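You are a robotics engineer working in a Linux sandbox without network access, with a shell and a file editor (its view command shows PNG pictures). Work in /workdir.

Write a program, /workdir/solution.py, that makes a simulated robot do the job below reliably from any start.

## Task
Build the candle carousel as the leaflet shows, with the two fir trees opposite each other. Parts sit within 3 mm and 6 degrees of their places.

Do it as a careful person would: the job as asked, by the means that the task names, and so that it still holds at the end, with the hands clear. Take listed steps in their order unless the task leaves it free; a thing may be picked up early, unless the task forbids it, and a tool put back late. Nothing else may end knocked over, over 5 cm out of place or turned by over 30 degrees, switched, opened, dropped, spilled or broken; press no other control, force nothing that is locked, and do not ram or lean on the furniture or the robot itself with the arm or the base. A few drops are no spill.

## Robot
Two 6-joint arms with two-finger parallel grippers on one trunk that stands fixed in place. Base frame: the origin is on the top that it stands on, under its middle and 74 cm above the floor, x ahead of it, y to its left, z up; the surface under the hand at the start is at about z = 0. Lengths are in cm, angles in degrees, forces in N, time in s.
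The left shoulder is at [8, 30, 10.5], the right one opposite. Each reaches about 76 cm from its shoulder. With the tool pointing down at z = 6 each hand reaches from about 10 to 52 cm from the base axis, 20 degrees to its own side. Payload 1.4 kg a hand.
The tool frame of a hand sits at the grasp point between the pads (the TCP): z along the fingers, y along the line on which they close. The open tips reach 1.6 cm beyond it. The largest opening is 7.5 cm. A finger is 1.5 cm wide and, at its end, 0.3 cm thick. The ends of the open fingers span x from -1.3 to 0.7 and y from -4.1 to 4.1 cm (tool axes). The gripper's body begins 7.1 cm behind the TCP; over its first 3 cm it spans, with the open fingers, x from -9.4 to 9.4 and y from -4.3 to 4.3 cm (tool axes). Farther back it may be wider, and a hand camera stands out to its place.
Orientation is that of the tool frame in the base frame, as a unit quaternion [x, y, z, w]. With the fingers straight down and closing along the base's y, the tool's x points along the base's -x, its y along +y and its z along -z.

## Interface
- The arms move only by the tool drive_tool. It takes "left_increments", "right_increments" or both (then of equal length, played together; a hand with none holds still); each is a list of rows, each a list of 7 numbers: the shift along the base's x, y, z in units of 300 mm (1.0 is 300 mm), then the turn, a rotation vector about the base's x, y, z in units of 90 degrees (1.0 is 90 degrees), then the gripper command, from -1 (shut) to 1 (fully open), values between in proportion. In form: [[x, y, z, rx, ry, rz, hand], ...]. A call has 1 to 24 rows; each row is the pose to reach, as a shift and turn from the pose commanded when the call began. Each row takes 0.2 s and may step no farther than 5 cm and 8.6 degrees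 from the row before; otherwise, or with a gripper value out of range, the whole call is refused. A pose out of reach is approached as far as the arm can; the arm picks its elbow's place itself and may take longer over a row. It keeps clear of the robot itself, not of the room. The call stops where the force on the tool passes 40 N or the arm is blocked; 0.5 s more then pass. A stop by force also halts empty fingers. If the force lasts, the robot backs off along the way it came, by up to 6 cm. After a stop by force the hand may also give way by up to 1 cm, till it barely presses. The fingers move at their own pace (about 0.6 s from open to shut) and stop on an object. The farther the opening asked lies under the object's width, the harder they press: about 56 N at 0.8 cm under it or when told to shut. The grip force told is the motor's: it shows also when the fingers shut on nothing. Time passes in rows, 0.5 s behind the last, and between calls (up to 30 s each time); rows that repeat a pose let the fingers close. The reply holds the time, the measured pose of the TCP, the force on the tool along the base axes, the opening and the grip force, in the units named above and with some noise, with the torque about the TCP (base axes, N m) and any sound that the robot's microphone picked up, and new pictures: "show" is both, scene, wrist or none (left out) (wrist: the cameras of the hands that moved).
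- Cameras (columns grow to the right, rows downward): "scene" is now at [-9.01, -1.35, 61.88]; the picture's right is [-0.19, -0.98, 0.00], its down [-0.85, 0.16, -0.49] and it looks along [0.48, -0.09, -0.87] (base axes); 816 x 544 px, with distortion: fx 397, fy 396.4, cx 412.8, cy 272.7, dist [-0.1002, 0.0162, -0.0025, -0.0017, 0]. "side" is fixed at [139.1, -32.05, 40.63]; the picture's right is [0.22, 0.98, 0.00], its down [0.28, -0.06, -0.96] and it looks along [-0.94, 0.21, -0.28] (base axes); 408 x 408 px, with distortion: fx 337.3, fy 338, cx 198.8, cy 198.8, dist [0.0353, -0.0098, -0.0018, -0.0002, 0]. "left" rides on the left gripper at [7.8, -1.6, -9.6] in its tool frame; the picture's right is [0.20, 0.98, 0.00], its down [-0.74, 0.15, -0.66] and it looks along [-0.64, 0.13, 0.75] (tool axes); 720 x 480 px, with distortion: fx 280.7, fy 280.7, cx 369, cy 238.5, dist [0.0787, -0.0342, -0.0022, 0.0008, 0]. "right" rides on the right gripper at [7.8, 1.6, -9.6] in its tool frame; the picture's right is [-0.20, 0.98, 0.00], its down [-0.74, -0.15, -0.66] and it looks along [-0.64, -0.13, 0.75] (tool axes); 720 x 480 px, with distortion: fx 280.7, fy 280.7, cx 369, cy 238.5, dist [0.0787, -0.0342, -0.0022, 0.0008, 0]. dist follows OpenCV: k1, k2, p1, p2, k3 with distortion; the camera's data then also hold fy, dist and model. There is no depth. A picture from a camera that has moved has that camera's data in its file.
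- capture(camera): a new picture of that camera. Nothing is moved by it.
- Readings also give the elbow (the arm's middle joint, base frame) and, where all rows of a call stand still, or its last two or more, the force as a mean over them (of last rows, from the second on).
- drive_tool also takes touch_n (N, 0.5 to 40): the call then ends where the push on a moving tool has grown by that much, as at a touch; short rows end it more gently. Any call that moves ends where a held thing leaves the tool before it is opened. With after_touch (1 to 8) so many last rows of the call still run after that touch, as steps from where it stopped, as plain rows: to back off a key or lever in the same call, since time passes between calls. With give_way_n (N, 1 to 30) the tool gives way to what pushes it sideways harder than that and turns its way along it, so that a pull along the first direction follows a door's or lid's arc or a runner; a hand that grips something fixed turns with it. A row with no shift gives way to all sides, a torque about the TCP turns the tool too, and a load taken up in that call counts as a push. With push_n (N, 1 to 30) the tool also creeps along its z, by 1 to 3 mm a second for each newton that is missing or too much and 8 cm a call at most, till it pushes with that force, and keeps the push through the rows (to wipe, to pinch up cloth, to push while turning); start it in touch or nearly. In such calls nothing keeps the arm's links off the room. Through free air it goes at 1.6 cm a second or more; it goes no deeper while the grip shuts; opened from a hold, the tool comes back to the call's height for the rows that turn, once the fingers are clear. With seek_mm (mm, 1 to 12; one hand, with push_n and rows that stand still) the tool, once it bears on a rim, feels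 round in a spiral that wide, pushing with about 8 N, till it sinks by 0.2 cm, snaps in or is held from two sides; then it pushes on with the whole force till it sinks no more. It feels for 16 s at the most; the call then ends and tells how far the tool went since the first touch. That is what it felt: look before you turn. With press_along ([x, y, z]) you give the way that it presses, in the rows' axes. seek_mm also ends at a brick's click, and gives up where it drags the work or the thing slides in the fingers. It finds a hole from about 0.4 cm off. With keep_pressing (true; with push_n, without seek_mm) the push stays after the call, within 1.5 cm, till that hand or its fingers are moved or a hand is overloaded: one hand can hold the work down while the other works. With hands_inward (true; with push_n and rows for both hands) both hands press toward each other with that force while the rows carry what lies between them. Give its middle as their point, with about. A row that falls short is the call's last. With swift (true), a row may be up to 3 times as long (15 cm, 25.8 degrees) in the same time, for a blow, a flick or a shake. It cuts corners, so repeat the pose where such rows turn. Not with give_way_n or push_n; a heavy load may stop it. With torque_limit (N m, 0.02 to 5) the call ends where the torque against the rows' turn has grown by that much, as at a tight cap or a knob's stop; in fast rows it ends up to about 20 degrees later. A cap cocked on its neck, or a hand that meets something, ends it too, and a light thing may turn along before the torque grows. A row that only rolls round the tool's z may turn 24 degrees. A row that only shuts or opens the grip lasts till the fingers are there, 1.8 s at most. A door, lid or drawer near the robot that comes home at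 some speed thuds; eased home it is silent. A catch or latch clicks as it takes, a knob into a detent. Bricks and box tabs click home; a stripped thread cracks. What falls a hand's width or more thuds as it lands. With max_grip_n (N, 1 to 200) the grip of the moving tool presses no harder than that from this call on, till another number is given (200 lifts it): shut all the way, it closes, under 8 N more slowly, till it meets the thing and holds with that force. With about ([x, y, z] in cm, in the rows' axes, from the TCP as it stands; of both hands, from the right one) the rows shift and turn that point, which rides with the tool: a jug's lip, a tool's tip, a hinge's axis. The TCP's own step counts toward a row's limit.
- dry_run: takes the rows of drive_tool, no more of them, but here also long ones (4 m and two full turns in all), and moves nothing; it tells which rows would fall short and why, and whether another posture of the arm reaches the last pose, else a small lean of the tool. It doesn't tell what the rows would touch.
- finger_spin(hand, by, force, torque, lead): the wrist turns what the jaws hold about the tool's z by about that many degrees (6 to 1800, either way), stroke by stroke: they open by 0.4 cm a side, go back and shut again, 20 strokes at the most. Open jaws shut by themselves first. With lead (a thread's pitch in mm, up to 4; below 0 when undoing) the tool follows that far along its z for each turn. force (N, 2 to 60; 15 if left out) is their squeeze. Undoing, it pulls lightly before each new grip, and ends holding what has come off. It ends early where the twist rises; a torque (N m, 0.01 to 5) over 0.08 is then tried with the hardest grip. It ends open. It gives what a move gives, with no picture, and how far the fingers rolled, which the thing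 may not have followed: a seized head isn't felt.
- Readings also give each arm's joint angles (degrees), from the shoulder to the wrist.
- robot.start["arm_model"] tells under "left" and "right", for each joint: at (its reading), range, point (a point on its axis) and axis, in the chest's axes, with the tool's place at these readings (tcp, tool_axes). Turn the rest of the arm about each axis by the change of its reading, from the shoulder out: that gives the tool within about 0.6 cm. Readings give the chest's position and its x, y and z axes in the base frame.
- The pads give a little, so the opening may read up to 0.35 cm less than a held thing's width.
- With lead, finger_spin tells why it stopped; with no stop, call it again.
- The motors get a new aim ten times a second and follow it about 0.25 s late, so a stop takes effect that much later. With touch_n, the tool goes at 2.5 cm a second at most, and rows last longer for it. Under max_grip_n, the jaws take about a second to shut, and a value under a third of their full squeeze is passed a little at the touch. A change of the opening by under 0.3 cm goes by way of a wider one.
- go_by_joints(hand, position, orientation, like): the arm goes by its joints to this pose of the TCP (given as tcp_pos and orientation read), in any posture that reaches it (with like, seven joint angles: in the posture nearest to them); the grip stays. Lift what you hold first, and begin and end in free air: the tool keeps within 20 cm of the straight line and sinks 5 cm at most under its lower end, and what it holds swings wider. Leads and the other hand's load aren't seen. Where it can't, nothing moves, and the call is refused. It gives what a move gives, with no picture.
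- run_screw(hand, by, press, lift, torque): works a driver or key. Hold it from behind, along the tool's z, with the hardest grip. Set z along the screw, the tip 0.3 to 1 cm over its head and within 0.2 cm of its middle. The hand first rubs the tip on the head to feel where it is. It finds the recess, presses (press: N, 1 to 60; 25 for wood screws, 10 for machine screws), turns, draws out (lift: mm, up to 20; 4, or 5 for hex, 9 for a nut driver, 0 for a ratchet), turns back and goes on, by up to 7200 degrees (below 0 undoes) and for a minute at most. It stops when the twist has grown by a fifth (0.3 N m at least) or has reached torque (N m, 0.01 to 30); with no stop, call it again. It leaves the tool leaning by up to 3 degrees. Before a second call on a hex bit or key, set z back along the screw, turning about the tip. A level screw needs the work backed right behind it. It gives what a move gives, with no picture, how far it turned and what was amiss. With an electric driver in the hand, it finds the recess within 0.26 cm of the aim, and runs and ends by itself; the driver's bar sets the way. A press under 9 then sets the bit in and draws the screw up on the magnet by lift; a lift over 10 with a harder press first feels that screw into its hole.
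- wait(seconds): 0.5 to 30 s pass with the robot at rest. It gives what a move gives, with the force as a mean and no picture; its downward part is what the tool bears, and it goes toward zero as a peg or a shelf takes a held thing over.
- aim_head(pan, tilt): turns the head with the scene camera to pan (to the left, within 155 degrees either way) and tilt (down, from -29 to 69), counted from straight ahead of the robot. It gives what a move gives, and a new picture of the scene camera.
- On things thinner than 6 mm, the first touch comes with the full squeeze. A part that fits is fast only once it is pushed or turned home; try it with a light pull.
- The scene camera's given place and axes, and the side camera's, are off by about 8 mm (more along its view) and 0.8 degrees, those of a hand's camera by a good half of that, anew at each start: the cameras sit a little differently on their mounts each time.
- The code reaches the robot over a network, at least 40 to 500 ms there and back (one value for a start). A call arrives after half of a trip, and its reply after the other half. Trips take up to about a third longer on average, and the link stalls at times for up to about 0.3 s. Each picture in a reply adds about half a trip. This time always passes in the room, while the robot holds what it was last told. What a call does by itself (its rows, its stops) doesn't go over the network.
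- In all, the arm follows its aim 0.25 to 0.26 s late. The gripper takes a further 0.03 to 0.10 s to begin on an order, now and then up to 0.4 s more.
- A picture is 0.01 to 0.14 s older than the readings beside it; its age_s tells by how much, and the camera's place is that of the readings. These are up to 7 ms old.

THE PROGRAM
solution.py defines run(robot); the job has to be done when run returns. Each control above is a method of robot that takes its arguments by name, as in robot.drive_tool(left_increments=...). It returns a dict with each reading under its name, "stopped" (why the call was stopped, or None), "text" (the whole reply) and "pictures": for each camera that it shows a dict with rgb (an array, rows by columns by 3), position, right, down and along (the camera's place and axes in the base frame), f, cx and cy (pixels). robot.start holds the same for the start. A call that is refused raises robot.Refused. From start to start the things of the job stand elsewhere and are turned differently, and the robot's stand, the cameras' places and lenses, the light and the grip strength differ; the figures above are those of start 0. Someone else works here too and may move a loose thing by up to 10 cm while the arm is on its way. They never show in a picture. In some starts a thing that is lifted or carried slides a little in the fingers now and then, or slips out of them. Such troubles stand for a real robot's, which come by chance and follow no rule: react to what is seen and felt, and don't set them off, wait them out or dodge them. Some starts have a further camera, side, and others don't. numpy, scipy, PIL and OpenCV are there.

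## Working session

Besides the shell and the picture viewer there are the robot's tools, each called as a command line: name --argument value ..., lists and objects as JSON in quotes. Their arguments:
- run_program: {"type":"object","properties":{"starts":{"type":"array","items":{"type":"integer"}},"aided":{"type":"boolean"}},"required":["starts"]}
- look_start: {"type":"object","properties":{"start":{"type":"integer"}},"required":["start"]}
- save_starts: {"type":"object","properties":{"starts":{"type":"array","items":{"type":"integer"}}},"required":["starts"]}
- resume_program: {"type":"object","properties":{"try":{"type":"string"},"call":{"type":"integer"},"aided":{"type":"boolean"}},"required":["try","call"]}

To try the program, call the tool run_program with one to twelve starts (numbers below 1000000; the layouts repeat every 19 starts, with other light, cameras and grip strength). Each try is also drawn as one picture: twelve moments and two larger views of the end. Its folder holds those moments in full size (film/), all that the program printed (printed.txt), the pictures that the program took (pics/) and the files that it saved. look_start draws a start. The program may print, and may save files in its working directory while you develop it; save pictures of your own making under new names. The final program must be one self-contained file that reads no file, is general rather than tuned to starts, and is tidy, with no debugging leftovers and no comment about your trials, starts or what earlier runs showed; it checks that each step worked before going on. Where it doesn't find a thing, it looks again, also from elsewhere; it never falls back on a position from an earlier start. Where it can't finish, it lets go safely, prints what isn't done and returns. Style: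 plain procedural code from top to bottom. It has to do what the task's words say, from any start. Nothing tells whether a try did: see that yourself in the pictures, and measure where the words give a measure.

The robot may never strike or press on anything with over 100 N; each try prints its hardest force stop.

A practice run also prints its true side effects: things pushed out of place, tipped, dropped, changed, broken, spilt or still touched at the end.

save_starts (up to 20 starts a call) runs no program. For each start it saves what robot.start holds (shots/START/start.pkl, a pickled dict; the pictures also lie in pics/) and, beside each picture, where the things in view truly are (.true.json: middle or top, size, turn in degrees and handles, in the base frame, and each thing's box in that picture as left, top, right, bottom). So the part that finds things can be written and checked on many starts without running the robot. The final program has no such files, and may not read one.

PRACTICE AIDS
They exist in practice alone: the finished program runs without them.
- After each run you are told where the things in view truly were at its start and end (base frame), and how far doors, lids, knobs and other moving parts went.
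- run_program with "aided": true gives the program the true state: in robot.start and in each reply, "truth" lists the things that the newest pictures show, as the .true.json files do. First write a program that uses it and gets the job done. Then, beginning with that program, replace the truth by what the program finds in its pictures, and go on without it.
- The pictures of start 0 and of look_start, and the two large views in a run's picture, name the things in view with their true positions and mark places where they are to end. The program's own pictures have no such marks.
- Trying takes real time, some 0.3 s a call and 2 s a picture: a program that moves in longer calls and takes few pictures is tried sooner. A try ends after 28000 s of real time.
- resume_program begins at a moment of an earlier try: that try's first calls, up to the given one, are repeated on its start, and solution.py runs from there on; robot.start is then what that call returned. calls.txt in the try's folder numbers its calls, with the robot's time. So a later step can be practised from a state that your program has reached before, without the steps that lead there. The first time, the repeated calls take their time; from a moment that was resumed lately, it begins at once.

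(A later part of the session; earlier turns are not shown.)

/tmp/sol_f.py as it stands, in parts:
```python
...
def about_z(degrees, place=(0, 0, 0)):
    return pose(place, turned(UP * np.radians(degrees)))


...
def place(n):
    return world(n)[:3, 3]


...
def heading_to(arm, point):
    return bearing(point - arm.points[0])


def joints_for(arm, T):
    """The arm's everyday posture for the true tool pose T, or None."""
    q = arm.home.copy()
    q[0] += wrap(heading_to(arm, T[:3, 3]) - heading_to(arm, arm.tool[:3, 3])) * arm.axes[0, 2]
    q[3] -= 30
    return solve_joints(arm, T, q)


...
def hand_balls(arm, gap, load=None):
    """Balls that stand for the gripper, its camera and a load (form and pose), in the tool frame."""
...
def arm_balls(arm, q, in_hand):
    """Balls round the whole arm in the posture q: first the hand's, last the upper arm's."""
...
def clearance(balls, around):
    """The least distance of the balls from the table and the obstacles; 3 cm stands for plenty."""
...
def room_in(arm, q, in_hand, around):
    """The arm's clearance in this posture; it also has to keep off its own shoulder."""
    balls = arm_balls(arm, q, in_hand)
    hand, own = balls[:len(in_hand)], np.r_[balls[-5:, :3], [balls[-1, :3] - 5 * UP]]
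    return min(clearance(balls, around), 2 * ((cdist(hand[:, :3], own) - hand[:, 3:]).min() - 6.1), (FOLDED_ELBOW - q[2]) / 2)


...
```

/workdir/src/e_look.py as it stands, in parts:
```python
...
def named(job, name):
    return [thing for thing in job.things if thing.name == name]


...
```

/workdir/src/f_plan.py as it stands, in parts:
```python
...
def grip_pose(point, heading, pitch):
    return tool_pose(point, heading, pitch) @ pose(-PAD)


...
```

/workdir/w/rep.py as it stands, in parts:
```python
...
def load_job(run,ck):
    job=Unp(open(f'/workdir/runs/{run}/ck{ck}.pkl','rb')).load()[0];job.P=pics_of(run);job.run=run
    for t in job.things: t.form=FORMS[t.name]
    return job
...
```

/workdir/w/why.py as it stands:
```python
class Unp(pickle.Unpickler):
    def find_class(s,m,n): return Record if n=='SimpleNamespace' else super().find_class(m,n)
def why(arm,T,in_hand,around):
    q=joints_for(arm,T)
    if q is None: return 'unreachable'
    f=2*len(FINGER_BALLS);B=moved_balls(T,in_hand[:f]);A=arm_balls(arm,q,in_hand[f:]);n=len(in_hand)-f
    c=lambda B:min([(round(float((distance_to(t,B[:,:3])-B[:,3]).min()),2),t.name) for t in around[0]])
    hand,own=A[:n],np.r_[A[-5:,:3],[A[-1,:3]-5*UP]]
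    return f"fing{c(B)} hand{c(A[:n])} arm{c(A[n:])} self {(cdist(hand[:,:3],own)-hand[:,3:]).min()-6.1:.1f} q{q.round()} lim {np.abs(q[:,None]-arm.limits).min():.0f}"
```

```bash
cd /workdir; cat src/d_arm.py
```

```text
# ---------------------------------------------------------------- an arm and its errors

JOINTS = [0, 1, 3, 4, 5, 6]
OPEN = 7.5
REST_HEIGHT = 28
STRAIGHT_ELBOW, FOLDED_ELBOW = 18, 155
# Degrees by which each joint trails its command, and the play of the first, which its reading does not show.
FRICTION = np.array([0.24, 0.38, 0.25, 0.25, 0.25, 0.18])
PLAY = np.array([0.13, 0, 0, 0, 0, 0])
# About how far (cm) a degree of each joint moves the hand.
LEVERS = np.array([0.8, 0.8, 0.7, 0.4, 0.3, 0.2])

# What may be amiss: joint zeros (degrees), sag under load (degrees per N m), the arm's stand (cm), the tool (cm, degrees).
ERROR_SIZES = np.array([2.0] * 6 + [0.4] * 4 + [1.1, 1.1, 0.3] + [0.12] * 3 + [0.4] * 3)
LEFT_OVER = np.r_[[0.08] * 3, np.radians([0.15] * 3)]


class Trouble(Exception):
    """A step that did not work."""


def read_pose(reply, side):
    return pose(reply[side + "_tcp_pos"], Rotation.from_quat(reply[side + "_orientation"]).as_matrix())


def make_arm(start, side):
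    model, chest = start["arm_model"][side], pose(start["chest position"], np.array(start["chest axes"]).T)
    read = read_pose(start, side)
    arm = Record(
        side=side, zero=np.array(model["at"])[JOINTS], limits=np.array(model["range"])[JOINTS],
        points=apply(chest, np.array(model["point"])[JOINTS]), axes=unit(np.array(model["axis"])[JOINTS]) @ chest[:3, :3].T,
        tool=chest @ pose(model["tcp"], Rotation.from_matrix(np.array(model["tool_axes"]).T).as_matrix()),
        errors=np.zeros(len(ERROR_SIZES)), doubt=np.eye(len(ERROR_SIZES)), sightings=[], last_miss=np.zeros(6),
        command=read, lag=np.zeros(6), opening=OPEN, load=None, hand=node(side + " hand", PALM, None, read))
    arm.camera = node(side, None, arm.hand, inverse(read) @ camera_pose(start["pictures"][side]))
    arm.fingers = [node(side + " finger", finger_form(sign), arm.hand) for sign in (1, -1)]
    arm.q = arm.home = arm.seen_at = arm.zero
    return arm


def twist_between(A, B):
    """The shift and the turn (base axes) that take pose A to pose B."""
    return np.r_[B[:3, 3] - A[:3, 3], cv2.Rodrigues(B[:3, :3] @ A[:3, :3].T)[0].ravel()]


def twisted(T, twist):
    return pose(T[:3, 3] + twist[:3], turned(twist[3:]) @ T[:3, :3])


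def chain(arm, q):
    """For these joint angles: the tool's pose, a point on each joint's axis, and the axes."""
    T, points, axes = np.eye(4), [], []
    for point, axis, angle in zip(arm.points, arm.axes, np.radians(q - arm.zero)):
        points.append(T[:3, :3] @ point + T[:3, 3])
        axes.append(T[:3, :3] @ axis)
        R = turned(axis * angle)
        T = T @ pose(point - R @ point, R)
    return T @ arm.tool, np.array(points), np.array(axes)


def jacobian(T, points, axes):
    return np.radians(np.c_[np.cross(axes, T[:3, 3] - points), axes].T)


def weight_torques(arm, q):
    """Roughly the torque (N m) that the arm's own weight puts on its four middle joints."""
    T, points, axes = chain(arm, q)
    centres = np.array([points[1:3].mean(0), points[2:4].mean(0), points[4], points[5], T[:3, 3] - 10 * T[:3, 2]])
    levers = np.einsum("jkx,jx->jk", np.cross(centres - points[1:5, None], -UP), axes[1:5])
    return np.triu(np.ones((4, 5))) * levers @ [1.3, 1.0, 0.45, 0.4, 0.7] * 0.0981


def modelled_pose(arm, q, torques):
    """Where the tool is by the errors learnt so far, and how that changes with each of them."""
    e = arm.errors * ERROR_SIZES
    T, points, axes = chain(arm, q + e[:6] + np.r_[0, e[6:10] * torques, 0])
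    J, R = jacobian(T, points, axes), T[:3, :3]
    T = pose(e[10:13]) @ T @ pose(e[13:16], turned(np.radians(e[16:])))
    return T, np.c_[J, J[:, 1:5] * torques, np.eye(6)[:, :3], np.kron(np.diag([1, np.radians(1)]), R)] * ERROR_SIZES


def nearness(arm, q):
    return np.exp(-0.5 * (length(q - arm.seen_at) / 25) ** 2)


def true_pose(arm, q):
    """The best guess of the tool's pose; near the posture of the last look, that look counts in full."""
    return twisted(modelled_pose(arm, q, weight_torques(arm, q))[0], arm.last_miss * nearness(arm, q))


def learn_errors(arm, posture, sighted, free):
    """Take note that a picture showed the hand at a pose in a posture, and fit the arm's errors to all such sightings."""
    basis = np.kron(np.eye(2), sighted[:3, :3]) @ free.basis
    arm.sightings.append((posture, weight_torques(arm, posture), sighted,
                          np.linalg.inv(basis @ free.doubt @ basis.T + np.diag(LEFT_OVER ** 2))))
    for _ in range(2):
        H, g = np.eye(len(arm.errors)), -arm.errors
        for q, torques, seen, weight in arm.sightings:
            T, X = modelled_pose(arm, q, torques)
            miss = twist_between(T, seen)
            weight = weight / (1 + (miss @ weight @ miss) / 30 * (len(arm.sightings) > 4))
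            H, g = H + X.T @ weight @ X, g + X.T @ weight @ miss
        arm.doubt = np.linalg.inv(H)
        arm.errors = arm.errors + arm.doubt @ g
    arm.seen_at = posture
    arm.last_miss = twist_between(modelled_pose(arm, posture, weight_torques(arm, posture))[0], sighted)


def hand_freedom(arm):
    """How far the hand may be from where it is thought to be."""
    X = modelled_pose(arm, arm.q, weight_torques(arm, arm.q))[1]
    local = np.kron(np.eye(2), arm.hand.T[:3, :3].T)
    free = freedom(arm.hand, 1, 1)
    free.basis = np.linalg.cholesky(local @ (X @ arm.doubt @ X.T + np.diag(2 * LEFT_OVER) ** 2) @ local.T)
    return free


def solve_joints(arm, T, q, truly=True):
    """Joint angles near q that bring the tool to T (truly, or as it is read), or None if there are none."""
    scale = np.array([1, 1, 1, 20, 20, 20])
    low, high = (arm.limits + truly * np.array([2, -2])).T
    low[2] = STRAIGHT_ELBOW if truly else low[2]
    for _ in range(40):
        links = chain(arm, q)
        miss = twist_between(true_pose(arm, q) if truly else links[0], T) * scale
        if length(miss) < 0.003:
            return q
        J = jacobian(*links) * scale[:, None]
        step = J.T @ np.linalg.solve(J @ J.T + 1e-4 * np.eye(6), miss)
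        q, before = np.clip(q + step * min(1, 20 / np.abs(step).max()), low, high), q
        if length(q - before) < 1e-3:
            break
    return None


def heading_to(arm, point):
    return bearing(point - arm.points[0])


def joints_for(arm, T):
    """The arm's everyday posture for the true tool pose T, or None."""
    q = arm.home.copy()
    q[0] += wrap(heading_to(arm, T[:3, 3]) - heading_to(arm, arm.tool[:3, 3])) * arm.axes[0, 2]
    q[3] -= 30
    return solve_joints(arm, T, q)


def raised(T, height):
    return pose(UP * height) @ T


def backed(T, distance):
    return T @ pose((0, 0, -distance))


def swung_round(arm, T, degrees):
    """The pose T turned about the arm's first joint."""
    return about_z(degrees, arm.points[0]) @ pose(-arm.points[0]) @ T


def tool_pose(at, heading, pitch):
    """Fingers down and closing across the heading, then raised toward it by pitch."""
    return about_z(heading, at) @ pose(rotation=turned([0, -np.radians(pitch), 0]) @ np.diag([-1.0, 1, -1]))


def take_reading(job, reply):
    job.reply = reply
    for arm in job.arms:
        rough = np.array(reply[arm.side + "_joint angles"])[JOINTS]
        exact = solve_joints(arm, read_pose(reply, arm.side), rough, truly=False)
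        read = rough if exact is None else exact
        arm.q = np.clip(arm.q, read - PLAY, read + PLAY)
        arm.gap = reply[arm.side + "_finger_gap"]
        arm.hand.T = true_pose(arm, arm.q)
        for finger, sign in zip(arm.fingers, (1, -1)):
            finger.T = pose((0, sign * arm.gap / 2, 0))


# ---------------------------------------------------------------- keeping clear

def moved_balls(T, balls):
    return np.c_[apply(T, balls[:, :3]), balls[:, 3]]


def hand_balls(arm, gap, load=None):
    """Balls that stand for the gripper, its camera and a load (form and pose), in the tool frame."""
    lens = arm.camera.T[:3, 3] * [0, 1, 0] + [8.5, 0, -10.45]
    finger = FINGER_BALLS + [0, gap / 2, 0, 0]
    parts = [finger, finger * [1, -1, 1, 1], PALM_BALLS, row_of_balls((-2, 0, -11.5), lens, 0.8), [[*lens, 1.3]]]
    if load:
        points = apply(load[1], outline(load[0], np.array([100.0, 100, 5]), 0.9)[0])
        parts.append(np.c_[points, np.zeros(len(points))])
    return np.vstack(parts)


def arm_balls(arm, q, in_hand):
    """Balls round the whole arm in the posture q: first the hand's, last the upper arm's."""
    e = arm.errors * ERROR_SIZES
    _, points, axes = chain(arm, q + e[:6])
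    _, shoulder, elbow, wrist, yoke, _ = points + e[10:13]
    forearm = elbow + 6 * unit(np.cross(wrist - elbow, axes[2]))
    motor = yoke + axes[4] * np.sign((yoke - wrist) @ axes[4]) * 4
    return np.vstack([moved_balls(true_pose(arm, q), in_hand), [[*motor, 4.2]], row_of_balls(wrist, forearm, 3.5),
                      row_of_balls(forearm, elbow, 4.2), row_of_balls(elbow, shoulder, 3.6)])


def held(arm):
    return arm.load and (arm.load.form, arm.load.T)


def other(job, arm):
    return job.arms[arm is job.arms[0]]


def balls_now(arm):
    return arm_balls(arm, arm.q, hand_balls(arm, arm.gap, held(arm)))


def obstacles(job, arm, but=None):
    """The things that this arm has to keep clear of, and the balls of the other arm."""
    things = [t for t in job.things + job.fixtures if t not in [but] + [a.load for a in job.arms]]
    return things, balls_now(other(job, arm))


def clearance(balls, around):
    """The least distance of the balls from the table and the obstacles; 3 cm stands for plenty."""
    things, others = around
    least = min(3.0, (balls[:, 2] - balls[:, 3]).min())
    for thing in things:
        p = apply(inverse(world(thing)), balls[:, :3])
        close = length(p - np.clip(p, thing.form.low, thing.form.high)) - balls[:, 3] < max(least, 0)
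        if close.any():
            least = min(least, (distance_to(thing, balls[close, :3]) - balls[close, 3]).min())
    return min(least, (cdist(balls[:, :3], others[:, :3]) - balls[:, 3:] - others[:, 3]).min() - 1.5)


def room_in(arm, q, in_hand, around):
    """The arm's clearance in this posture; it also has to keep off its own shoulder."""
    balls = arm_balls(arm, q, in_hand)
    hand, own = balls[:len(in_hand)], np.r_[balls[-5:, :3], [balls[-1, :3] - 5 * UP]]
    return min(clearance(balls, around), 2 * ((cdist(hand[:, :3], own) - hand[:, 3:]).min() - 6.1), (FOLDED_ELBOW - q[2]) / 2)


def joint_line(corners, step):
    return [corners[0]] + [q for a, b in zip(corners, corners[1:])
                           for q in np.linspace(a, b, 1 + int(np.ceil(length((b - a) * LEVERS) / step)))[1:]]


def plan_path(job, arm, goal, gap):
    """Corners of a clear way through the joints to the goal: straight, over the top, or else found at random."""
    around, in_hand, start = obstacles(job, arm), hand_balls(arm, max(gap, arm.gap), held(arm)), arm.q
    room = lambda q: room_in(arm, q, in_hand, around)
    apart = lambda a, b: length((b - a) * LEVERS)
    ends = [(start, room(start) - 0.15), (goal, room(goal) - 0.15)]
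    margin = 1.5 if len(arm.sightings) > 3 else 2.9

    def clear(*corners):
        line = joint_line(corners, 1.0)[1:]
        return all(room(q) >= min([margin] + [least + 0.12 * apart(q, end) for end, least in ends]) for q in line[3::6] + line)

    def above(q):
        found = [solve_joints(arm, raised(true_pose(arm, q), height), q) for height in (3, 7)]
        return [q] + [p for p in found if p is not None] + [q - [0, rise, 0, 0, 0, 0] for rise in (6, 14)]

    def within_limits(q):
        return np.clip(q, arm.limits[:, 0] + 2, arm.limits[:, 1] - 2)

    ways = [[start, within_limits(a), within_limits(b), goal] for a in above(start) for b in above(goal)]
    for way in sorted(ways, key=lambda way: sum(map(apart, way, way[1:]))):
        if clear(*way):
            return way
    trees, rng = ([[start]], [[goal]]), np.random.default_rng(0)
    for turn in range(1500):
        tree, facing = trees[turn % 2], trees[1 - turn % 2]
        target = within_limits(start + rng.uniform() * (goal - start) + rng.normal(size=6) * [20, 25, 25, 25, 15, 15] - [0, 10, 0, 0, 0, 0])
        way = min(tree, key=lambda way: apart(way[-1], target))
        q = way[-1] + (target - way[-1]) * min(1, rng.uniform(3, 15) / apart(way[-1], target))
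        if clear(way[-1], q):
            tree.append(way + [q])
            rest = min(facing, key=lambda way: apart(way[-1], q))
            if clear(q, rest[-1]):
                way, short = (tree[-1] + rest[::-1])[::-1 if turn % 2 else 1], [start]
                while len(way) > 1:
                    way = way[next((k for k in range(len(way) - 1, 1, -1) if clear(way[0], way[k])), 1):]
                    short.append(way[0])
                return short
    raise Trouble(f"no clear way for the {arm.side} arm")


# ---------------------------------------------------------------- moving

def play(job, arm, poses, **options):
    """Send the tool through these poses, given as they are read. Tells why it stopped short, if it did."""
    for first in range(0, len(poses), 24):
        part = poses[first:first + 24]
        grip = 2 * arm.opening / OPEN - 1
        rows = [[*map(float, twist_between(arm.command, T) / np.repeat([30, np.pi / 2], 3)), float(grip)] for T in part]
        reply = job.robot.drive_tool(**{arm.side + "_increments": rows}, show="none", **options)
        take_reading(job, reply)
        arm.command = part[-1]
        if reply["stopped"] or "out of reach" in reply["text"]:
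            arm.command, arm.lag = read_pose(reply, arm.side), np.zeros(6)
            return reply["stopped"] or "out of reach"
    return None


def pose_line(A, B, step):
    twist = twist_between(A, B)
    count = int(np.ceil(max(length(twist[:3]) / step, length(twist[3:]) / np.radians(min(7, 4 * step)), 1e-9)))
    return [twisted(A, twist * k / count) for k in range(1, count + 1)]


def travel(job, arm, T, opening=None):
    """Take the hand to the true pose T by a clear way."""
    goal = joints_for(arm, T)
    if goal is None:
        raise Trouble(f"out of the {arm.side} arm's reach")
    arm.opening = arm.opening if opening is None else opening
    poses = []
    for q in joint_line(plan_path(job, arm, goal, arm.opening), 3.0)[1:]:
        poses += pose_line((poses or [arm.command])[-1], chain(arm, q)[0], 3.5)
    arm.lag = np.zeros(6)
    stop = play(job, arm, poses + poses[-1:])
    if stop:
        raise Trouble(f"the {arm.side} arm was stopped: {stop}")


def follow(job, arm, poses):
    """Move the hand through these true poses; each joint is told a little more, to get over its friction."""
    q, lead, read = arm.q, np.zeros(6), []
    for T in poses:
        q, before = solve_joints(arm, T, q), q
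        if q is None:
            raise Trouble(f"out of the {arm.side} arm's reach")
        lead = np.clip(lead + (q - before) / 0.15, -1, 1)
        read += pose_line((read or [arm.command])[-1], chain(arm, q + arm.lag + lead * FRICTION)[0], 3.5)
    stop = play(job, arm, read)
    if stop:
        raise Trouble(f"the {arm.side} arm was stopped: {stop}")
    return q - arm.q


def slide(job, arm, T, step=0.8):
    return follow(job, arm, pose_line(arm.hand.T, T, step))


def settle(job, arm, T, within=0.05, tries=3):
    """Bring the hand to T through free air, and correct till its readings say that it is there."""
    for _ in range(tries):
        arm.lag = np.clip(arm.lag + 0.35 * slide(job, arm, T), -0.8, 0.8)
        miss = twist_between(arm.hand.T, T)
        if length(miss[:2]) < within and abs(miss[2]) < 2 * within and length(miss[3:]) < 0.15 * within:
            break


def set_fingers(job, arm, opening, **options):
    arm.opening = opening
    play(job, arm, [arm.command] * 3, **options)
```

```bash
cd /workdir; cat src/c_vision.py; cat w/rep.py w/x8.py; nproc; free -g
```

```text
# ---------------------------------------------------------------- pictures

# Typical colours of each material; any brightness and any blend of two neighbours counts.
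COLOURS = {
    FELT: [(62, 122, 96), (85, 128, 108)],
    TREE: [(35, 95, 45), (50, 105, 62)],
    WALNUT: [(150, 78, 45), (160, 100, 72), (185, 140, 128)],
    PINE: [(170, 140, 90), (245, 225, 190)],
    OAK: [(135, 90, 50), (180, 140, 100)],
    BRASS: [(120, 60, 14), (150, 120, 35), (255, 240, 130)],
    RED: [(150, 25, 25), (165, 55, 55)],
    WHITE: [(195, 200, 210), (200, 198, 195)],
    STEEL: [(120, 125, 132), (130, 120, 112)],
    INK: [(110, 55, 35), (120, 90, 55), (140, 115, 102)],
    BLACK: [(40, 42, 46), (42, 40, 38)],
    HOLE: [(45, 22, 10), (20, 18, 16)],
}
BRIGHTNESS = {WHITE: (70, 255), PINE: (55, 255), BLACK: (0, 80), HOLE: (0, 65)}


def colour_table():
    """How well every colour, in steps of 8, fits every material (0 to 1)."""
    rgb = np.mgrid[4:256:8, 4:256:8, 4:256:8].reshape(3, -1).T.astype(float)
    table = np.ones((HOLE + 1, len(rgb)), np.float32)
    for stuff, colours in COLOURS.items():
        blends = unit(np.vstack([np.linspace(a, b, 6) for a, b in zip(colours, colours[1:])]))
        off = np.sqrt(np.maximum((rgb ** 2).sum(1) - (rgb @ blends.T).max(1) ** 2, 0)) / (length(rgb) + 50)
        low, high = BRIGHTNESS.get(stuff, (12, 255))
        beyond = np.maximum(0, np.maximum(low - rgb.mean(1), rgb.mean(1) - high))
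        table[stuff] = np.exp(-0.5 * (off / 0.06) ** 2 - 0.5 * (beyond / 18) ** 2)
    return table


COLOUR_FIT = colour_table()


def colour_code(rgb):
    c = np.clip(rgb, 0, 255).astype(np.int32) >> 3
    return c[..., 0] * 1024 + c[..., 1] * 32 + c[..., 2]


def camera_pose(picture):
    axes = np.array([picture["right"], picture["down"], picture["along"]]).T
    return pose(picture["position"], Rotation.from_matrix(axes).as_matrix())


def view_of(picture, camera):
    """A picture made ready for measuring; camera is the node that took it. Hiders and balls stand for the robot."""
    return Record(
        camera=camera, hiders=[], balls=np.zeros((0, 4)), outdated=[],
        rgb=cv2.GaussianBlur(np.asarray(picture["rgb"], np.float32), (0, 0), 0.7),
        focal=np.array([picture["f"], picture.get("fy", picture["f"])]),
        centre=np.array([picture["cx"], picture["cy"]]), dist=np.array(picture.get("dist", np.zeros(5)), float))


def project(view, points):
    """Pixels of world points; those behind or far beside the camera land far outside."""
    p = apply(inverse(world(view.camera)), points)
    x, y = p[..., 0] / np.maximum(p[..., 2], 1e-3), p[..., 1] / np.maximum(p[..., 2], 1e-3)
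    k1, k2, p1, p2, k3 = view.dist
    rr = np.minimum(x * x + y * y, 2.8)
    gain = 1 + rr * (k1 + rr * (k2 + rr * k3))
    uv = np.stack([x * gain + 2 * p1 * x * y + p2 * (rr + 2 * x * x),
                   y * gain + p1 * (rr + 2 * y * y) + 2 * p2 * x * y], -1)
    return np.where((rr < 2.8)[..., None], uv * view.focal + view.centre, -1e4)


def rays_of(view, pixels):
    K = np.array([[view.focal[0], 0, view.centre[0]], [0, view.focal[1], view.centre[1]], [0, 0, 1]])
    xy = cv2.undistortPoints(np.array(pixels, float).reshape(-1, 1, 2), K, view.dist)[:, 0]
    return unit(np.c_[xy, np.ones(len(xy))] @ world(view.camera)[:3, :3].T)


def behind_balls(balls, eye, rays, far):
    """Which of the rays meet one of the balls before they get that far."""
    centres = balls[:, :3] - eye
    along = rays @ centres.T
    return ((along > 0) & (along < far[:, None]) & ((centres ** 2).sum(1) - along ** 2 < balls[:, 3] ** 2)).any(1)


def in_picture(view, pixels, border=3):
    return ((pixels > border) & (pixels < np.array(view.rgb.shape[1::-1]) - 1 - border)).all(-1)


def colours_at(view, pixels):
    return cv2.remap(view.rgb, pixels.astype(np.float32), None, cv2.INTER_LINEAR, borderMode=cv2.BORDER_REPLICATE)


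# ---------------------------------------------------------------- fitting shapes to edges

def expected_edges(view, targets, things, spacing=4.0):
    """The edges of the targets that the view should show, with the material on either side."""
    eye, rows, things = place(view.camera), [], things + view.hiders
    for index, thing in enumerate(targets):
        T, form = world(thing), thing.form
        e = apply(inverse(T), eye)
        distance = max(length(e - np.clip(e, form.low, form.high)) + 3, getattr(form, "coarse", 0))
        p, t, n = outline(form, e, spacing * distance / view.focal[0])
        rows.append(np.c_[apply(T, p), t @ T[:3, :3].T, n @ T[:3, :3].T, p, np.full(len(p), index)])
    rows = np.vstack(rows)
    current = np.array([thing not in view.outdated for thing in targets])[rows[:, 12].astype(int)]
    rows = rows[current & in_picture(view, project(view, rows[:, :3]))]
    lifted = rows[:, :3] + 0.02 * rows[:, 6:9] - eye
    rays, far = unit(lifted), length(lifted) - 0.1
    rows = rows[(cast(things, eye, rays)[0] > far) & ~behind_balls(view.balls, eye, rays, far)]
    sight = rows[:, :3] - eye
    across = np.cross(unit(sight), rows[:, 3:6])
    aside = unit(across) * 1.5 / view.focal[0]
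    (far0, stuff0, normal0, _), (far1, stuff1, normal1, _) = (
        cast(things, eye, unit(unit(sight) + side * aside)) for side in (-1, 1))
    apart = np.abs(np.minimum(far0, 1e3) - np.minimum(far1, 1e3)) > 0.8
    weight = np.where(stuff0 != stuff1, 1.0, 0.5 * (apart | ((normal0 * normal1).sum(1) < 0.6)))
    keep = (weight > 0) & (length(across) > 0.3) & (stuff0 + stuff1 > 0)
    rows, across = rows[keep], unit(across[keep])
    pixels = project(view, rows[:, :3])
    along = unit(project(view, rows[:, :3] + 0.01 * rows[:, 3:6]) - pixels)
    normal = np.c_[-along[:, 1], along[:, 0]]
    normal *= np.sign(((project(view, rows[:, :3] + 0.01 * across) - pixels) * normal).sum(1))[:, None]
    return Record(view=view, targets=targets, local=rows[:, 9:12], owner=rows[:, 12].astype(int), pixels=pixels,
                  normal=normal, weight=weight[keep], sides=(stuff0[keep], stuff1[keep]))


def score_edges(edges, reach):
    """For every expected edge, how much the picture looks like it at each offset along its normal."""
    step = 0.5 if reach <= 6 else 1.0
    one, two = int(1 / step), int(2 / step)
    offsets = np.arange(-reach - 2, reach + 2 + step / 2, step)
    edges.offsets = offsets[two:-two]
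    if not len(edges.pixels):
        edges.score = np.zeros((0, len(edges.offsets)))
        return
    line = edges.pixels[:, None] + offsets[:, None] * edges.normal[:, None]
    along = edges.normal[:, None, ::-1] * [1.2, -1.2]
    rgb = sum(colours_at(edges.view, line + k * along) for k in (-1, 0, 1)) / 3
    jump = rgb[:, two + one:len(offsets) - one] - rgb[:, one:-two - one]
    grey = jump.mean(2)
    edges.slope = np.sqrt(grey ** 2 + 2 * ((jump - grey[..., None]) ** 2).sum(2))
    contrast = edges.slope / (rgb[:, two:-two].mean(2) + 30)
    code = colour_code(rgb)
    fits = [0.15 + 0.85 * COLOUR_FIT[stuff[:, None], part]
            for stuff, part in zip(edges.sides, (code[:, :-2 * two], code[:, 2 * two:]))]
    edges.score = contrast ** 2 / (contrast ** 2 + 0.15 ** 2) * fits[0] * fits[1] * in_picture(edges.view, line[:, two:-two], 1)


def edge_points(edges):
    poses = np.array([world(thing) for thing in edges.targets])[edges.owner]
    return np.einsum("nij,nj->ni", poses[:, :3, :3], edges.local) + poses[:, :3, 3]


def freedom(n, shift=0.0, turn=0.0, frame=np.eye(4)):
    """How far the node may be off (cm and degrees, one number or one per axis of a frame fixed in it)."""
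    sigma = np.r_[np.ones(3) * shift, np.radians(np.ones(3) * turn)]
    return Record(node=n, frame=frame, basis=np.diag(sigma)[:, sigma > 0], used=np.zeros((sigma > 0).sum()))


def edge_motion(edges, freedoms):
    """Each edge's present offset along its normal, and how the freedoms change it."""
    points = edge_points(edges)
    pixels = project(edges.view, points)
    slope = np.stack([((project(edges.view, points + d) - pixels) * edges.normal).sum(1) for d in np.eye(3) * 1e-3], 1) / 1e-3
    columns = []
    for free in freedoms:
        T = world(free.node) @ free.frame
        sign = np.array([rides_on(t, free.node) for t in edges.targets])[edges.owner] * 1.0
        sign -= rides_on(edges.view.camera, free.node)
        columns.append(sign[:, None] * np.c_[slope @ T[:3, :3], np.cross(points - T[:3, 3], slope) @ T[:3, :3]] @ free.basis)
    return ((pixels - edges.pixels) * edges.normal).sum(1), np.hstack(columns)


def shift_nodes(freedoms, change):
    for free in freedoms:
        part, change = change[:len(free.used)], change[len(free.used):]
        twist = free.basis @ part
        T = free.node.T @ free.frame @ pose(twist[:3], turned(twist[3:])) @ inverse(free.frame)
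        free.node.T = pose(T[:3, 3], turned(turn_of(T)))
        free.used = free.used + part


def edge_peaks(edges):
    """Offsets and scores of the local maxima of contrast along each normal."""
    left, middle, right = edges.slope[:, :-2], edges.slope[:, 1:-1], edges.slope[:, 2:]
    peak = (middle >= left) & (middle > right)
    fraction = np.where(peak, 0.5 * (right - left) / np.maximum(2 * middle - left - right, 1e-6), 0)
    return edges.offsets[1:-1] + fraction * (edges.offsets[1] - edges.offsets[0]), peak * edges.score[:, 1:-1]


def match_edges(edges, now, width):
    """Softly pair every expected edge with the picture's edges: its miss and the weight of that."""
    if not len(now):
        return now, now
    offset, score = edge_peaks(edges)
    miss = offset - now[:, None]
    chance = score * np.exp(-0.5 * (miss / width) ** 2)
    total = chance.sum(1)
    return (chance * miss).sum(1) / (total + 1e-9), edges.weight * total / (total + 0.25)


def search(all_edges, free, reach, tries=1000):
    """Try many poses within the freedom, ever closer round the best, and go to the best."""
    for edges in all_edges:
        score_edges(edges, reach)
    now, motion = (np.concatenate(part) for part in zip(*(edge_motion(e, [free]) for e in all_edges)))
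    score = np.vstack([e.score * e.weight[:, None] for e in all_edges]).astype(np.float32)
    stride = 1 + len(now) // 400
    score, now, motion = score[::stride], now[::stride], motion[::stride]
    offsets, rng = all_edges[0].offsets, np.random.default_rng(0)
    step = offsets[1] - offsets[0]
    gains, axes = np.linalg.eigh(motion.T @ motion / len(now))
    gains = np.sqrt(np.maximum(gains, 1e-9))
    best, radius = np.zeros((1, len(free.used))), reach / 2
    while radius > 0.6:
        jitter = rng.normal(size=(tries, len(free.used))) * np.minimum(1.2, radius / gains) @ axes.T
        trials = np.r_[best, best[np.arange(tries) % len(best)] + jitter]
        soft = cv2.GaussianBlur(score, (0, 1), max(0.7, radius / 5) / step)
        soft = np.pad(soft - soft.mean(1, keepdims=True), ((0, 0), (1, 1)))
        index = np.clip(np.rint((now + trials @ motion.T - offsets[0]) / step) + 1, 0, len(offsets) + 1).astype(int)
        merit = soft[np.arange(len(now)), index].sum(1) - 0.25 * ((trials + free.used) ** 2).sum(1)
        best, radius = trials[np.argsort(-merit)[:12]], radius * 0.55
    shift_nodes([free], best[0])


def search_widely(views, targets, things, free):
    """Search as far as a freedom reaches: a camera's by all that it sees, a thing's by its own edges."""
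    riders = [t for t in targets if rides_on(t, free.node)]
    own = [view for view in views if rides_on(view.camera, free.node)]
    views, targets = (own, [t for t in targets if t not in riders]) if own else (views, riders)
    reach = 180
    while targets and reach >= 12:
        all_edges = [expected_edges(view, targets, things) for view in views]
        motion = np.concatenate([length(edge_motion(edges, [free])[1]) for edges in all_edges])
        reach = min(reach // 3, int(3 * np.percentile(motion, 95))) if len(motion) > 5 else 0
        if reach >= 4:
            search(all_edges, free, reach)


def fit(views, targets, things, freedoms):
    """Move the free nodes till the targets' edges lie on the pictures' edges: first each in turn, then all
    together. Returns the edges, each with how well it was found."""
    for free in freedoms:
        search_widely(views, targets, things, free)
    for widths in ((2.5, 2.0, 1.5, 1.2), (1.2, 1.0, 0.8, 0.8, 0.8)):
        all_edges = [expected_edges(view, targets, things) for view in views]
        for edges in all_edges:
            score_edges(edges, 6 if widths[0] > 2 else 4)
        for width in widths:
            used = np.concatenate([free.used for free in freedoms])
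            H, g = np.eye(len(used)), -used
            for edges in all_edges:
                now, motion = edge_motion(edges, freedoms)
                edges.miss, edges.found = match_edges(edges, now, width)
                H, g = H + motion.T * edges.found @ motion, g + motion.T @ (edges.found * edges.miss)
            shift_nodes(freedoms, np.linalg.solve(H, g))
    # Neighbouring edge points share their errors, so together they tell less than their number suggests.
    doubt = np.linalg.inv(np.eye(len(H)) + (H - np.eye(len(H))) / 4)
    for free in freedoms:
        count = len(free.used)
        free.doubt, doubt = doubt[:count, :count], doubt[count:, count:]
    return all_edges


def measure(views, targets, things):
    """The targets' edges, each with how well it is found where it is expected."""
    all_edges = [expected_edges(view, targets, things) for view in views]
    for edges in all_edges:
        score_edges(edges, 4)
        edges.found = match_edges(edges, np.zeros(len(edges.pixels)), 1.3)[1]
    return all_edges


def support(all_edges, *things):
    """The share of the things' expected edges that were found, and how many were expected."""
    found = expected = 0.0
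    for edges in all_edges:
        mine = np.array([target in things for target in edges.targets])[edges.owner]
        found, expected = found + edges.found[mine].sum(), expected + edges.weight[mine].sum()
    return found / max(expected, 1e-9), expected


# ---------------------------------------------------------------- finding shapes by their colours

def weigh_colours(view, known):
    """For every material and pixel: how much more it looks like that than like mat or table. Pixels
    that show the robot or a known thing say nothing."""
    fits = COLOUR_FIT[:, colour_code(view.rgb)]
    view.evidence = (1 + fits - fits[WHITE]) / 2 - fits[FELT]
    view.evidence[WHITE] += fits[WHITE] / 2
    view.evidence[FELT] = 1.5 * fits[FELT] - 0.5
    view.grid = np.mgrid[:fits.shape[1]:2, :fits.shape[2]:2]
    view.rays = rays_of(view, view.grid[::-1].reshape(2, -1).T)
    blank_out(view, known + view.hiders, view.balls)


def weigh_print(view, known):
    """The same for a printed sheet: ink is what is darker than white paper all round it."""
    weigh_colours(view, known)
    shown = view.evidence[FELT] != 0
    paper = cv2.morphologyEx(view.rgb, cv2.MORPH_CLOSE, np.ones((25, 25)))
    white, ink = COLOUR_FIT[WHITE, colour_code(paper)], np.clip(3 - 3 * view.rgb[..., 2] / (paper[..., 2] + 1), 0, 1)
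    view.evidence[INK], view.evidence[WHITE], view.evidence[FELT] = 4 * white * ink * shown, (white * (1 - ink) - 1) * shown, 0


def blank_out(view, things, balls=np.zeros((0, 4))):
    eye = place(view.camera)
    covered = np.isfinite(cast(things, eye, view.rays)[0]) | behind_balls(balls, eye, view.rays, np.full(len(view.rays), 999))
    covered = cv2.resize(covered.reshape(view.grid.shape[1:]).astype(np.uint8), view.rgb.shape[1::-1], interpolation=cv2.INTER_NEAREST)
    view.evidence[:, cv2.dilate(covered, np.ones((2, 2))) > 0] = 0


def template(sought, direction):
    """Points of a group as seen along a direction, and of the mat just beside it: points and their materials."""
    if direction not in sought.templates:
        along, radius = unit(np.array(direction, float)), sought.size / 2 + 0.6
        across, steps = unit(np.cross(along, [0.01, 0.02, 1])), np.linspace(-radius, radius, 81)
        eye = sought.middle - 60 * along
        rays = unit(60 * along + steps[:, None, None] * across + steps[:, None] * np.cross(across, along)).reshape(-1, 3)
        far, stuff = cast(sought.things, eye, rays)[:2]
        aside = cv2.distanceTransform(np.isinf(far).reshape(81, 81).astype(np.uint8), cv2.DIST_L2, 3).ravel() * radius / 40
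        stuff[(aside > 0.3) & (aside < 0.6)] = FELT
        weight = (stuff > 0) / np.sqrt(np.bincount(stuff)[stuff])
        picked = np.searchsorted(np.cumsum(weight) / weight.sum(), (np.arange(160) * 0.618034) % 1)
        sought.templates[direction] = (eye + rays * np.minimum(far, 60 + 1e3 * np.isfinite(far))[:, None])[picked], stuff[picked]
    return sought.templates[direction]


def likeness(views, sought, poses, count=160):
    """How much the views look like the group in each of the poses, from -1 to 1."""
    total = np.zeros(len(poses))
    for view in views:
        centres = poses[:, :3, :3] @ sought.middle + poses[:, :3, 3]
        sights = np.einsum("ni,nij->nj", unit(centres - place(view.camera)), poses[:, :3, :3])
        keys = np.rint(3 * sights).astype(int)
        codes = keys @ [100, 10, 1]
        for code in np.unique(codes):
            alike = np.flatnonzero(codes == code)
            points, stuff = (part[:count] for part in template(sought, tuple(keys[alike[0]])))
            pixels = project(view, points @ poses[alike, :3, :3].transpose(0, 2, 1) + poses[alike, None, :3, 3])
            seen = in_picture(view, pixels, 0)
            u, v = np.rint(pixels * seen[..., None]).astype(int).transpose(2, 0, 1)
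            total[alike] += (view.evidence[stuff, v, u] * seen).mean(1)
    return total / len(views)


def likely_poses(views, sought, places, turns, count, stance=np.eye(4)):
    """The stance is tried at every place with each of its turns about the vertical: the likeliest distinct poses."""
    turns = np.radians(turns) * np.ones((len(places), 1))
    poses = np.tile(stance, (turns.size, 1, 1))
    poses[:, :3] = Rotation.from_rotvec(turns.reshape(-1, 1) * UP).as_matrix() @ poses[:, :3]
    poses[:, :3, 3] += np.repeat(places, turns.shape[1], 0)
    for samples, keep in ((24, 4000), (160, 2000)):
        poses = poses[np.argsort(-likeness(views, sought, poses, samples))[:keep]]
    centres, best = poses[:, :3, :3] @ sought.middle + poses[:, :3, 3], []
    while len(poses) and len(best) < count:
        best.append(poses[0])
        distinct = (length(centres - centres[0]) > 1.8) | (np.abs(poses[:, :3, :3] - poses[0, :3, :3]).max((1, 2)) > 0.5)
        poses, centres = poses[distinct], centres[distinct]
    return best
# offline access to a run's pictures
exec(open('/workdir/w/dev2.py').read());exec(open('/workdir/w/why.py').read())
def pics_of(run):
    calls=[l.split() for l in open(f'/workdir/runs/{run}/calls.txt')];ids=[int(c[0]) for c in calls if c[-1] in('capture','aim_head')]
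    F=sorted((f for f in glob.glob(f'/workdir/runs/{run}/pics/*.png') if not os.path.basename(f).startswith('000')),key=lambda f:int(os.path.basename(f).split('_')[0]))
    return dict(zip(ids[len(ids)-len(F):],F))
def crop(run,call,cx,cy,w,h,sc):
    a=cv2.imread(pics_of(run)[call])[::-1,::-1];a=a[cy-h//2:cy+h//2,cx-w//2:cx+w//2]
    a=cv2.resize((255*(a/255)**.7).astype(np.uint8),None,fx=sc,fy=sc,interpolation=cv2.INTER_CUBIC);cv2.putText(a,str(call),(3,14),0,.5,(0,255,255));return a
def load_job(run,ck):
    job=Unp(open(f'/workdir/runs/{run}/ck{ck}.pkl','rb')).load()[0];job.P=pics_of(run);job.run=run
    for t in job.things: t.form=FORMS[t.name]
    return job
MOUNT={}
def views_at(job,calls,gaps={}):
    pics=[loadpic(job.P[c]) for c in calls];sides=[job.P[c].split('_')[-1][:-4] for c in calls];V=[]
    if not MOUNT:
        st=pickle.load(open('/workdir/shots/3/start.pkl','rb'))
        for s in('left','right'): MOUNT[s]=inverse(read_pose(st,s))@camera_pose(st['pictures'][s])
    for p,s in zip(pics,sides):
        arm=job.arms[s=='right'];T=camera_pose(p)@inverse(MOUNT[s]);q=arm.home.copy();q[0]+=wrap(heading_to(arm,T[:3,3])-heading_to(arm,arm.tool[:3,3]))*arm.axes[0,2];q[3]-=30
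        arm.q=solve_joints(arm,T,q,False);arm.hand.T=true_pose(arm,arm.q);arm.gap=gaps.get(s,7.5)
        for f,k in zip(arm.fingers,(1,-1)): f.T=pose((0,k*arm.gap/2,0))
    return [capture(job,job.arms[s=='right'].camera,dict(pictures={s:p})) for p,s in zip(pics,sides)],[job.arms[s=='right'] for s in sides]
START=int(os.getcwd().split('start')[-1])
@wrap_fn('recover')
def _(g,job,plan):
    DEV.troubles=getattr(DEV,'troubles',0)+1
    if DEV.troubles>2: log('TROUBLE',sys.exc_info()[1]);raise KeyError('enough')
    g(job,plan)
def run_(robot):
    job=begin(robot);survey(job);job.steps=steps_of(job)
    if START in(5,12):
        keep=job.base_home;job.base_home=inverse(job.things[0].T)@pose((4,-4,0) if START==5 else (-2,-5,0))@job.things[0].T@keep@about_z(20 if START==5 else -15)
        bring_base_back(job);log('BASE',place(job.things[1]),bearing(job.things[1].T[:,0]),truth_of('base'));job.base_home=keep
        go_to_rest(job);bring_base_back(job);log('BASE',place(job.things[1]),bearing(job.things[1].T[:,0]),truth_of('base'))
    job.steps[1:3]=[[],[]]
    for step in job.steps:
        if step and step[0].name=='vane': bring_vanes_near(job)
        while any(s.part is None for s in step): fill_a_seat(job,[s for s in step if s.part is None])
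    clear_up(job);log('DONE',truth_of('hub'),truth_of('vane'))
2
               total        used        free      shared  buff/cache   available
Mem:               3           0           3           0           0           3
Swap:              0           0           0
```

```bash
cd /workdir; cat w/dev2.py; cat mk; ls runs/022_start14 | tr '\n' ' ' | cut -c1-1500; echo; w/lg 022_start14 260 330 | cut -c1-200 | head -70
```

```text
import json,pickle,glob,os,time,sys
for f in sorted(glob.glob('/workdir/src/*.py')): exec(compile(open(f).read(),f,'exec'))
exec(open('/workdir/w/util.py').read())
#!/bin/bash
cd /workdir; cat src/*.py w/harness.py "$@" > solution.py
calls.txt ck129.pkl ck184.pkl ck25.pkl ck260.pkl ck300.pkl ck58.pkl ck92.pkl film film.png log.txt m0.jpg m1.jpg m2.jpg m3.jpg m4.jpg m5.jpg m6.jpg pics printed.txt solution.py v007l.jpg v009s.jpg v013r.jpg v016l.jpg v019l.jpg v022r.jpg v025r.jpg v028r.jpg v029r.jpg v031r.jpg v032r.jpg v034r.jpg v037r.jpg v043l.jpg v043r.jpg v048l.jpg v048r.jpg v053l.jpg v053r.jpg v058l.jpg v058r.jpg v061r.jpg v063r.jpg v066r.jpg v069r.jpg v072r.jpg v077l.jpg v077r.jpg v082l.jpg v082r.jpg v087l.jpg v087r.jpg v092l.jpg v092r.jpg v096l.jpg v098l.jpg v100l.jpg v103l.jpg v109l.jpg v109r.jpg v114l.jpg v114r.jpg v119l.jpg v119r.jpg v124l.jpg v124r.jpg v129l.jpg v129r.jpg v134l.jpg v136l.jpg v138l.jpg v141l.jpg v148l.jpg v148r.jpg v153l.jpg v153r.jpg v158l.jpg v158r.jpg v163l.jpg v163r.jpg v167l.jpg v167r.jpg v169l.jpg v169r.jpg v173l.jpg v173r.jpg v179l.jpg v179r.jpg v184l.jpg v184r.jpg v189r.jpg v191r.jpg v193r.jpg v196r.jpg v201l.jpg v201r.jpg v206l.jpg v206r.jpg v211l.jpg v211r.jpg v213l.jpg v213r.jpg v218l.jpg v218r.jpg v223r.jpg v238r.jpg v251r.jpg v263r.jpg v265r.jpg v267r.jpg v270r.jpg v273r.jpg v278l.jpg v278r.jpg v281l.jpg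 v281r.jpg v284l.jpg v284r.jpg v288l.jpg v288r.jpg v291l.jpg v291r.jpg v295l.jpg v295r.jpg v300l.jpg v300r.jpg v305l.jpg v305r.jpg v312l.jpg v312r.jpg v315r.jpg v317r.jpg v319r.jpg v322r.jpg v325r.jpg v330l.jpg v330r.jpg v333l.jpg v333r.jpg v336l.jpg v336r.jpg v341l.jpg v341r.jpg v345l.jpg v345r.jpg v348l.jpg v348r.jpg v353l.jpg v353r.jpg v358l.jpg v358r.jpg v361l.jpg v36

[260] SLID [36.21 -1.75 .7] 131.0 [34.01 -3.78 .7] <[34.6 -3.8 2.8] 131 t0 [.7 4.8]> <[34.5 -3.9 21.1] 162 t0 [18.6 23.5]>
[260] PLAN vane [47.6 -17.7] right pitch 48 turn 0 at 1.6 put 42 room .71 seat [32.3 -5.3]
[262] check [((.54) 58 'snowman') ((.56) 30 'tree')]
[263] look_at vane[.06 -.07 0.]2.1 s0.65/82
[265] look_at vane[-.23 -.13 0.].2 s0.52/164
[267] take_hold vane[.04 .19 0.]1.5 s0.53/192
[270] take_hold vane[-.01 -0. 0.].0 s0.51/198
[271] shut right 1.11 42.2
[273] look_at_load vane[-.11 -.02 -.02]1.0 s0.58/187
[273] lifted b0.06 z1.93 a0.8
[276] check [((.54) 30 'tree') ((.54) 58 'snowman')]
[278] look_at_load hub[-.02 -.04 .03].2 s0.68/228 vane[-.03 .03 -.01].4 s0.57/309
[281] look_at_seat hub[.03 .01 -.03]3.1 s0.67/254 vane[.03 0. .05].5 s0.64/302
[281] corner [.96 -1.44 .11] hub [-.06 -.03] 41.4 t .1 [-.1 -.1] 21.1] 162 t0 [18.6 23.5]>
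[282] follow tip_in [.12 .06 0. .14 0. -.09] [-.3 1.1 -.5]
[284] look_at_seat hub[.01 -.01 -0.].2 s0.63/236 vane[-.02 .01 0.].1 s0.65/310
[284] corner [.32 -.31 .16] hub [-.07 -.1] 41.3 t .1 [-.1 -.1] 21.1] 162 t0 [18.6 23.5]>
[288] look_at_seat hub[.01 0. -0.].5 s0.66/243 vane[.02 0. -0.].1 s0.63/301
[288] corner [1.01 -1.4 .37] hub [-.05 -.04] 41.5 t .2 [-.1 -.1] 21.1] 162 t0 [18.6 23.5]>
[289] follow tip_in [-.04 .08 .02 .09 -.12 .05] [-5.1 -2.0 -6.6]
[291] look_at_seat hub[.01 -0. .01].2 s0.63/233 vane[-.02 0. 0.].1 s0.64/302
[291] corner [.38 -.55 .19] hub [-.07 -.11] 41.4 t .3 [-.1 -.1] 21.1] 162 t0 [18.6 23.5]>
[292] follow tip_in [-.11 -.1 .03 -.04 .19 -.13] [-3.2 -.9 -2.6]
[293] press b0.35 z0.34 a0.2 > -.31 > b0.02 z-.08 a0.3 [1.1 1.9 2.4]
[295] look_at hub[-.03 .02 .02]2.2 s0.67/201 vane[.01 -.01 -.03].1 s0.64/295
[300] sits hub[-0. .02 .01].4 s0.67/252 vane[.06 .03 .13]5.7 s0.65/307
[300] SITS vane b0.08 z0.07 a3.9 t 571.5 real 1104
[305] turn_carrier turnt[.01 -.01 -.01].9 s0.63/58 hub[-.02 -.01 -.03].8 s0.61/298
[307] shut right 1.49 13.6
[312] look_at turnt[0. -.01 -0.].4 s0.62/55 hub[-.03 -.02 -0.]1.5 s0.62/306
[312] TURNED hub 50 51 <[34.6 -4.0 21.1] 172 t2 [18.4 23.7]> <[34.7 -4.1 21.1] -139 t3 [18.4 23.7]>
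[312] PLAN vane [52.1 -23.] right pitch 44 turn 0 at 1.6 put 42 room .6 seat [32.5 -5.5]
[314] check [((.53) 58 'snowman') ((.55) 40 'vane')]
[315] look_at vane[.1 -.16 0.]2.2 s0.66/78
[317] look_at vane[-.09 -.19 0.].4 s0.54/164
[319] take_hold vane[-.12 .1 0.].5 s0.43/215
[322] take_hold vane[-.04 .01 0.].3 s0.43/222
[323] shut right 1.07 42.5
[325] look_at_load vane[-.29 0. -.04]1.6 s0.58/190
[325] lifted b0.44 z1.87 a1.9
[328] check [((.54) 30 'tree') ((.54) 58 'snowman')]
[330] look_at_load hub[0. -.02 .02].4 s0.65/216 vane[-.02 -.02 -0.].3 s0.60/308
```

```bash
cd /workdir; export OMP_NUM_THREADS=1; cat > w/two.py <<'E'
exec(open('/workdir/w/rep.py').read())
job=load_job('022_start14',300)
L,R=job.arms
print(L.limits, [ (t.name,place(t).round(1)) for t in job.things if t.name in('base','hub','vane','mat')])
hub=named(job,'hub')[0];c=place(hub)
print('straight',heading_to(L,c),heading_to(R,c))
def postures(arm,point_of,pitches,gap):
    out=[]
    for p in pitches:
        row=[]
        for t in range(-75,76,15):
            h=heading_to(arm,c)+t;T=grip_pose(point_of(h),h,p);q=joints_for(arm,T)
            if q is None: row.append('  - ');continue
            r=room_in(arm,q,hand_balls(arm,gap),([t for t in job.things+job.fixtures if t.name not in('hub','vane')],np.array([[0,0,-99.,0]])))
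            r=min(r,np.abs(q[:,None]-arm.limits).min()/10);row.append(f'{r:4.1f}')
            if r>.3: out.append((p,t,arm_balls(arm,q,hand_balls(arm,gap))))
        print(arm.side,p,' '.join(row))
    return out
K=postures(L,lambda h:c+[0,0,4.0],(35,45,55,65,75),2.9)
for hold in(2.4,):
  V=postures(R,lambda h:c+about_z(h)[:3,:3]@[-(2.24+hold),0,1.6+1.95+.5],(48,56),2.4)
  for p,t,B in V:
    if t<-15: continue
    best=sorted(((round(clearance(B,([],A[2]))+1.5,1),A[0],A[1]) for A in K),reverse=True)[:5]
    print(hold,p,t,best)
E
python3 w/two.py
```

```text
[[-148.  173.]
 [ -88.  118.]
 [   2.  175.]
 [ -88.   88.]
 [   2.  178.]
 [-118.  118.]] [('mat', array([36.2, -1.8,  0.7])), ('base', array([34. , -3.9,  0.7])), ('vane', array([32.6, -5.9, 20.2])), ('vane', array([ 52.1, -23. ,   1.1])), ('vane', array([ 56.7, -28.3,   1.1])), ('vane', array([58.5, -8.2,  1.1])), ('vane', array([ 63.1, -13.5,   1.1])), ('vane', array([ 68.5, -18.9,   0.7])), ('hub', array([34.1, -4.1, 18.7]))]
straight -50.551748262285855 42.677157733919216
left 35   -    -    -   1.3  2.0  2.1  2.0  1.4  0.3   -    - 
left 45   -    -   1.9  2.2  2.2  2.2  2.2  2.2  2.0   -    - 
left 55   -   0.9  2.2  2.2  2.2  2.2  2.2  2.2  2.2  1.2   - 
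left 65   -   2.1  2.3  2.3  2.3  2.3  2.3  2.3  2.3  2.3   - 
left 75   -   1.5  2.4  2.4  2.4  2.4  2.4  2.4  2.4  1.7   - 
right 48   -    -   2.1  3.0  3.0  3.0  3.0  3.0  2.2  0.3   - 
right 56   -   0.3  2.8  3.0  3.0  3.0  3.0  3.0  2.9  0.5   - 
2.4 48 -15 [(np.float64(2.1), 75, -45), (np.float64(2.0), 75, -60), (np.float64(2.0), 65, -60), (np.float64(1.8), 75, -30), (np.float64(1.3), 65, -45)]
2.4 48 0 [(np.float64(2.2), 75, -60), (np.float64(2.1), 75, -30), (np.float64(2.1), 65, -60), (np.float64(2.0), 75, -45), (np.float64(2.0), 65, -45)]
2.4 48 15 [(np.float64(2.5), 75, -60), (np.float64(2.4), 65, -60), (np.float64(2.2), 75, -45), (np.float64(2.1), 75, -15), (np.float64(2.1), 65, -45)]
2.4 48 30 [(np.float64(2.7), 75, -60), (np.float64(2.6), 65, -60), (np.float64(2.5), 75, -45), (np.float64(2.4), 65, -45), (np.float64(2.4), 55, -60)]
2.4 48 45 [(np.float64(2.7), 75, -45), (np.float64(2.6), 65, -45), (np.float64(2.5), 75, -30), (np.float64(2.4), 65, -30), (np.float64(2.4), 55, -45)]
2.4 56 -15 [(np.float64(2.1), 75, -45), (np.float64(2.1), 65, -45), (np.float64(2.0), 75, -30), (np.float64(2.0), 75, -60), (np.float64(2.0), 65, -60)]
2.4 56 0 [(np.float64(2.2), 75, -60), (np.float64(2.1), 75, -30), (np.float64(2.1), 65, -30), (np.float64(2.1), 65, -60), (np.float64(2.1), 55, -60)]
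2.4 56 15 [(np.float64(2.5), 75, -60), (np.float64(2.4), 65, -60), (np.float64(2.3), 55, -60), (np.float64(2.2), 75, -45), (np.float64(2.1), 75, -15)]
2.4 56 30 [(np.float64(2.7), 75, -60), (np.float64(2.6), 65, -60), (np.float64(2.6), 55, -60), (np.float64(2.5), 75, -45), (np.float64(2.4), 65, -45)]
2.4 56 45 [(np.float64(2.7), 75, -45), (np.float64(2.6), 65, -45), (np.float64(2.6), 55, -45), (np.float64(2.5), 75, -30), (np.float64(2.4), 65, -30)]
2.4 56 60 [(np.float64(2.7), 75, -30), (np.float64(2.6), 65, -30), (np.float64(2.6), 55, -30), (np.float64(2.5), 75, -15), (np.float64(2.4), 65, -15)]
```

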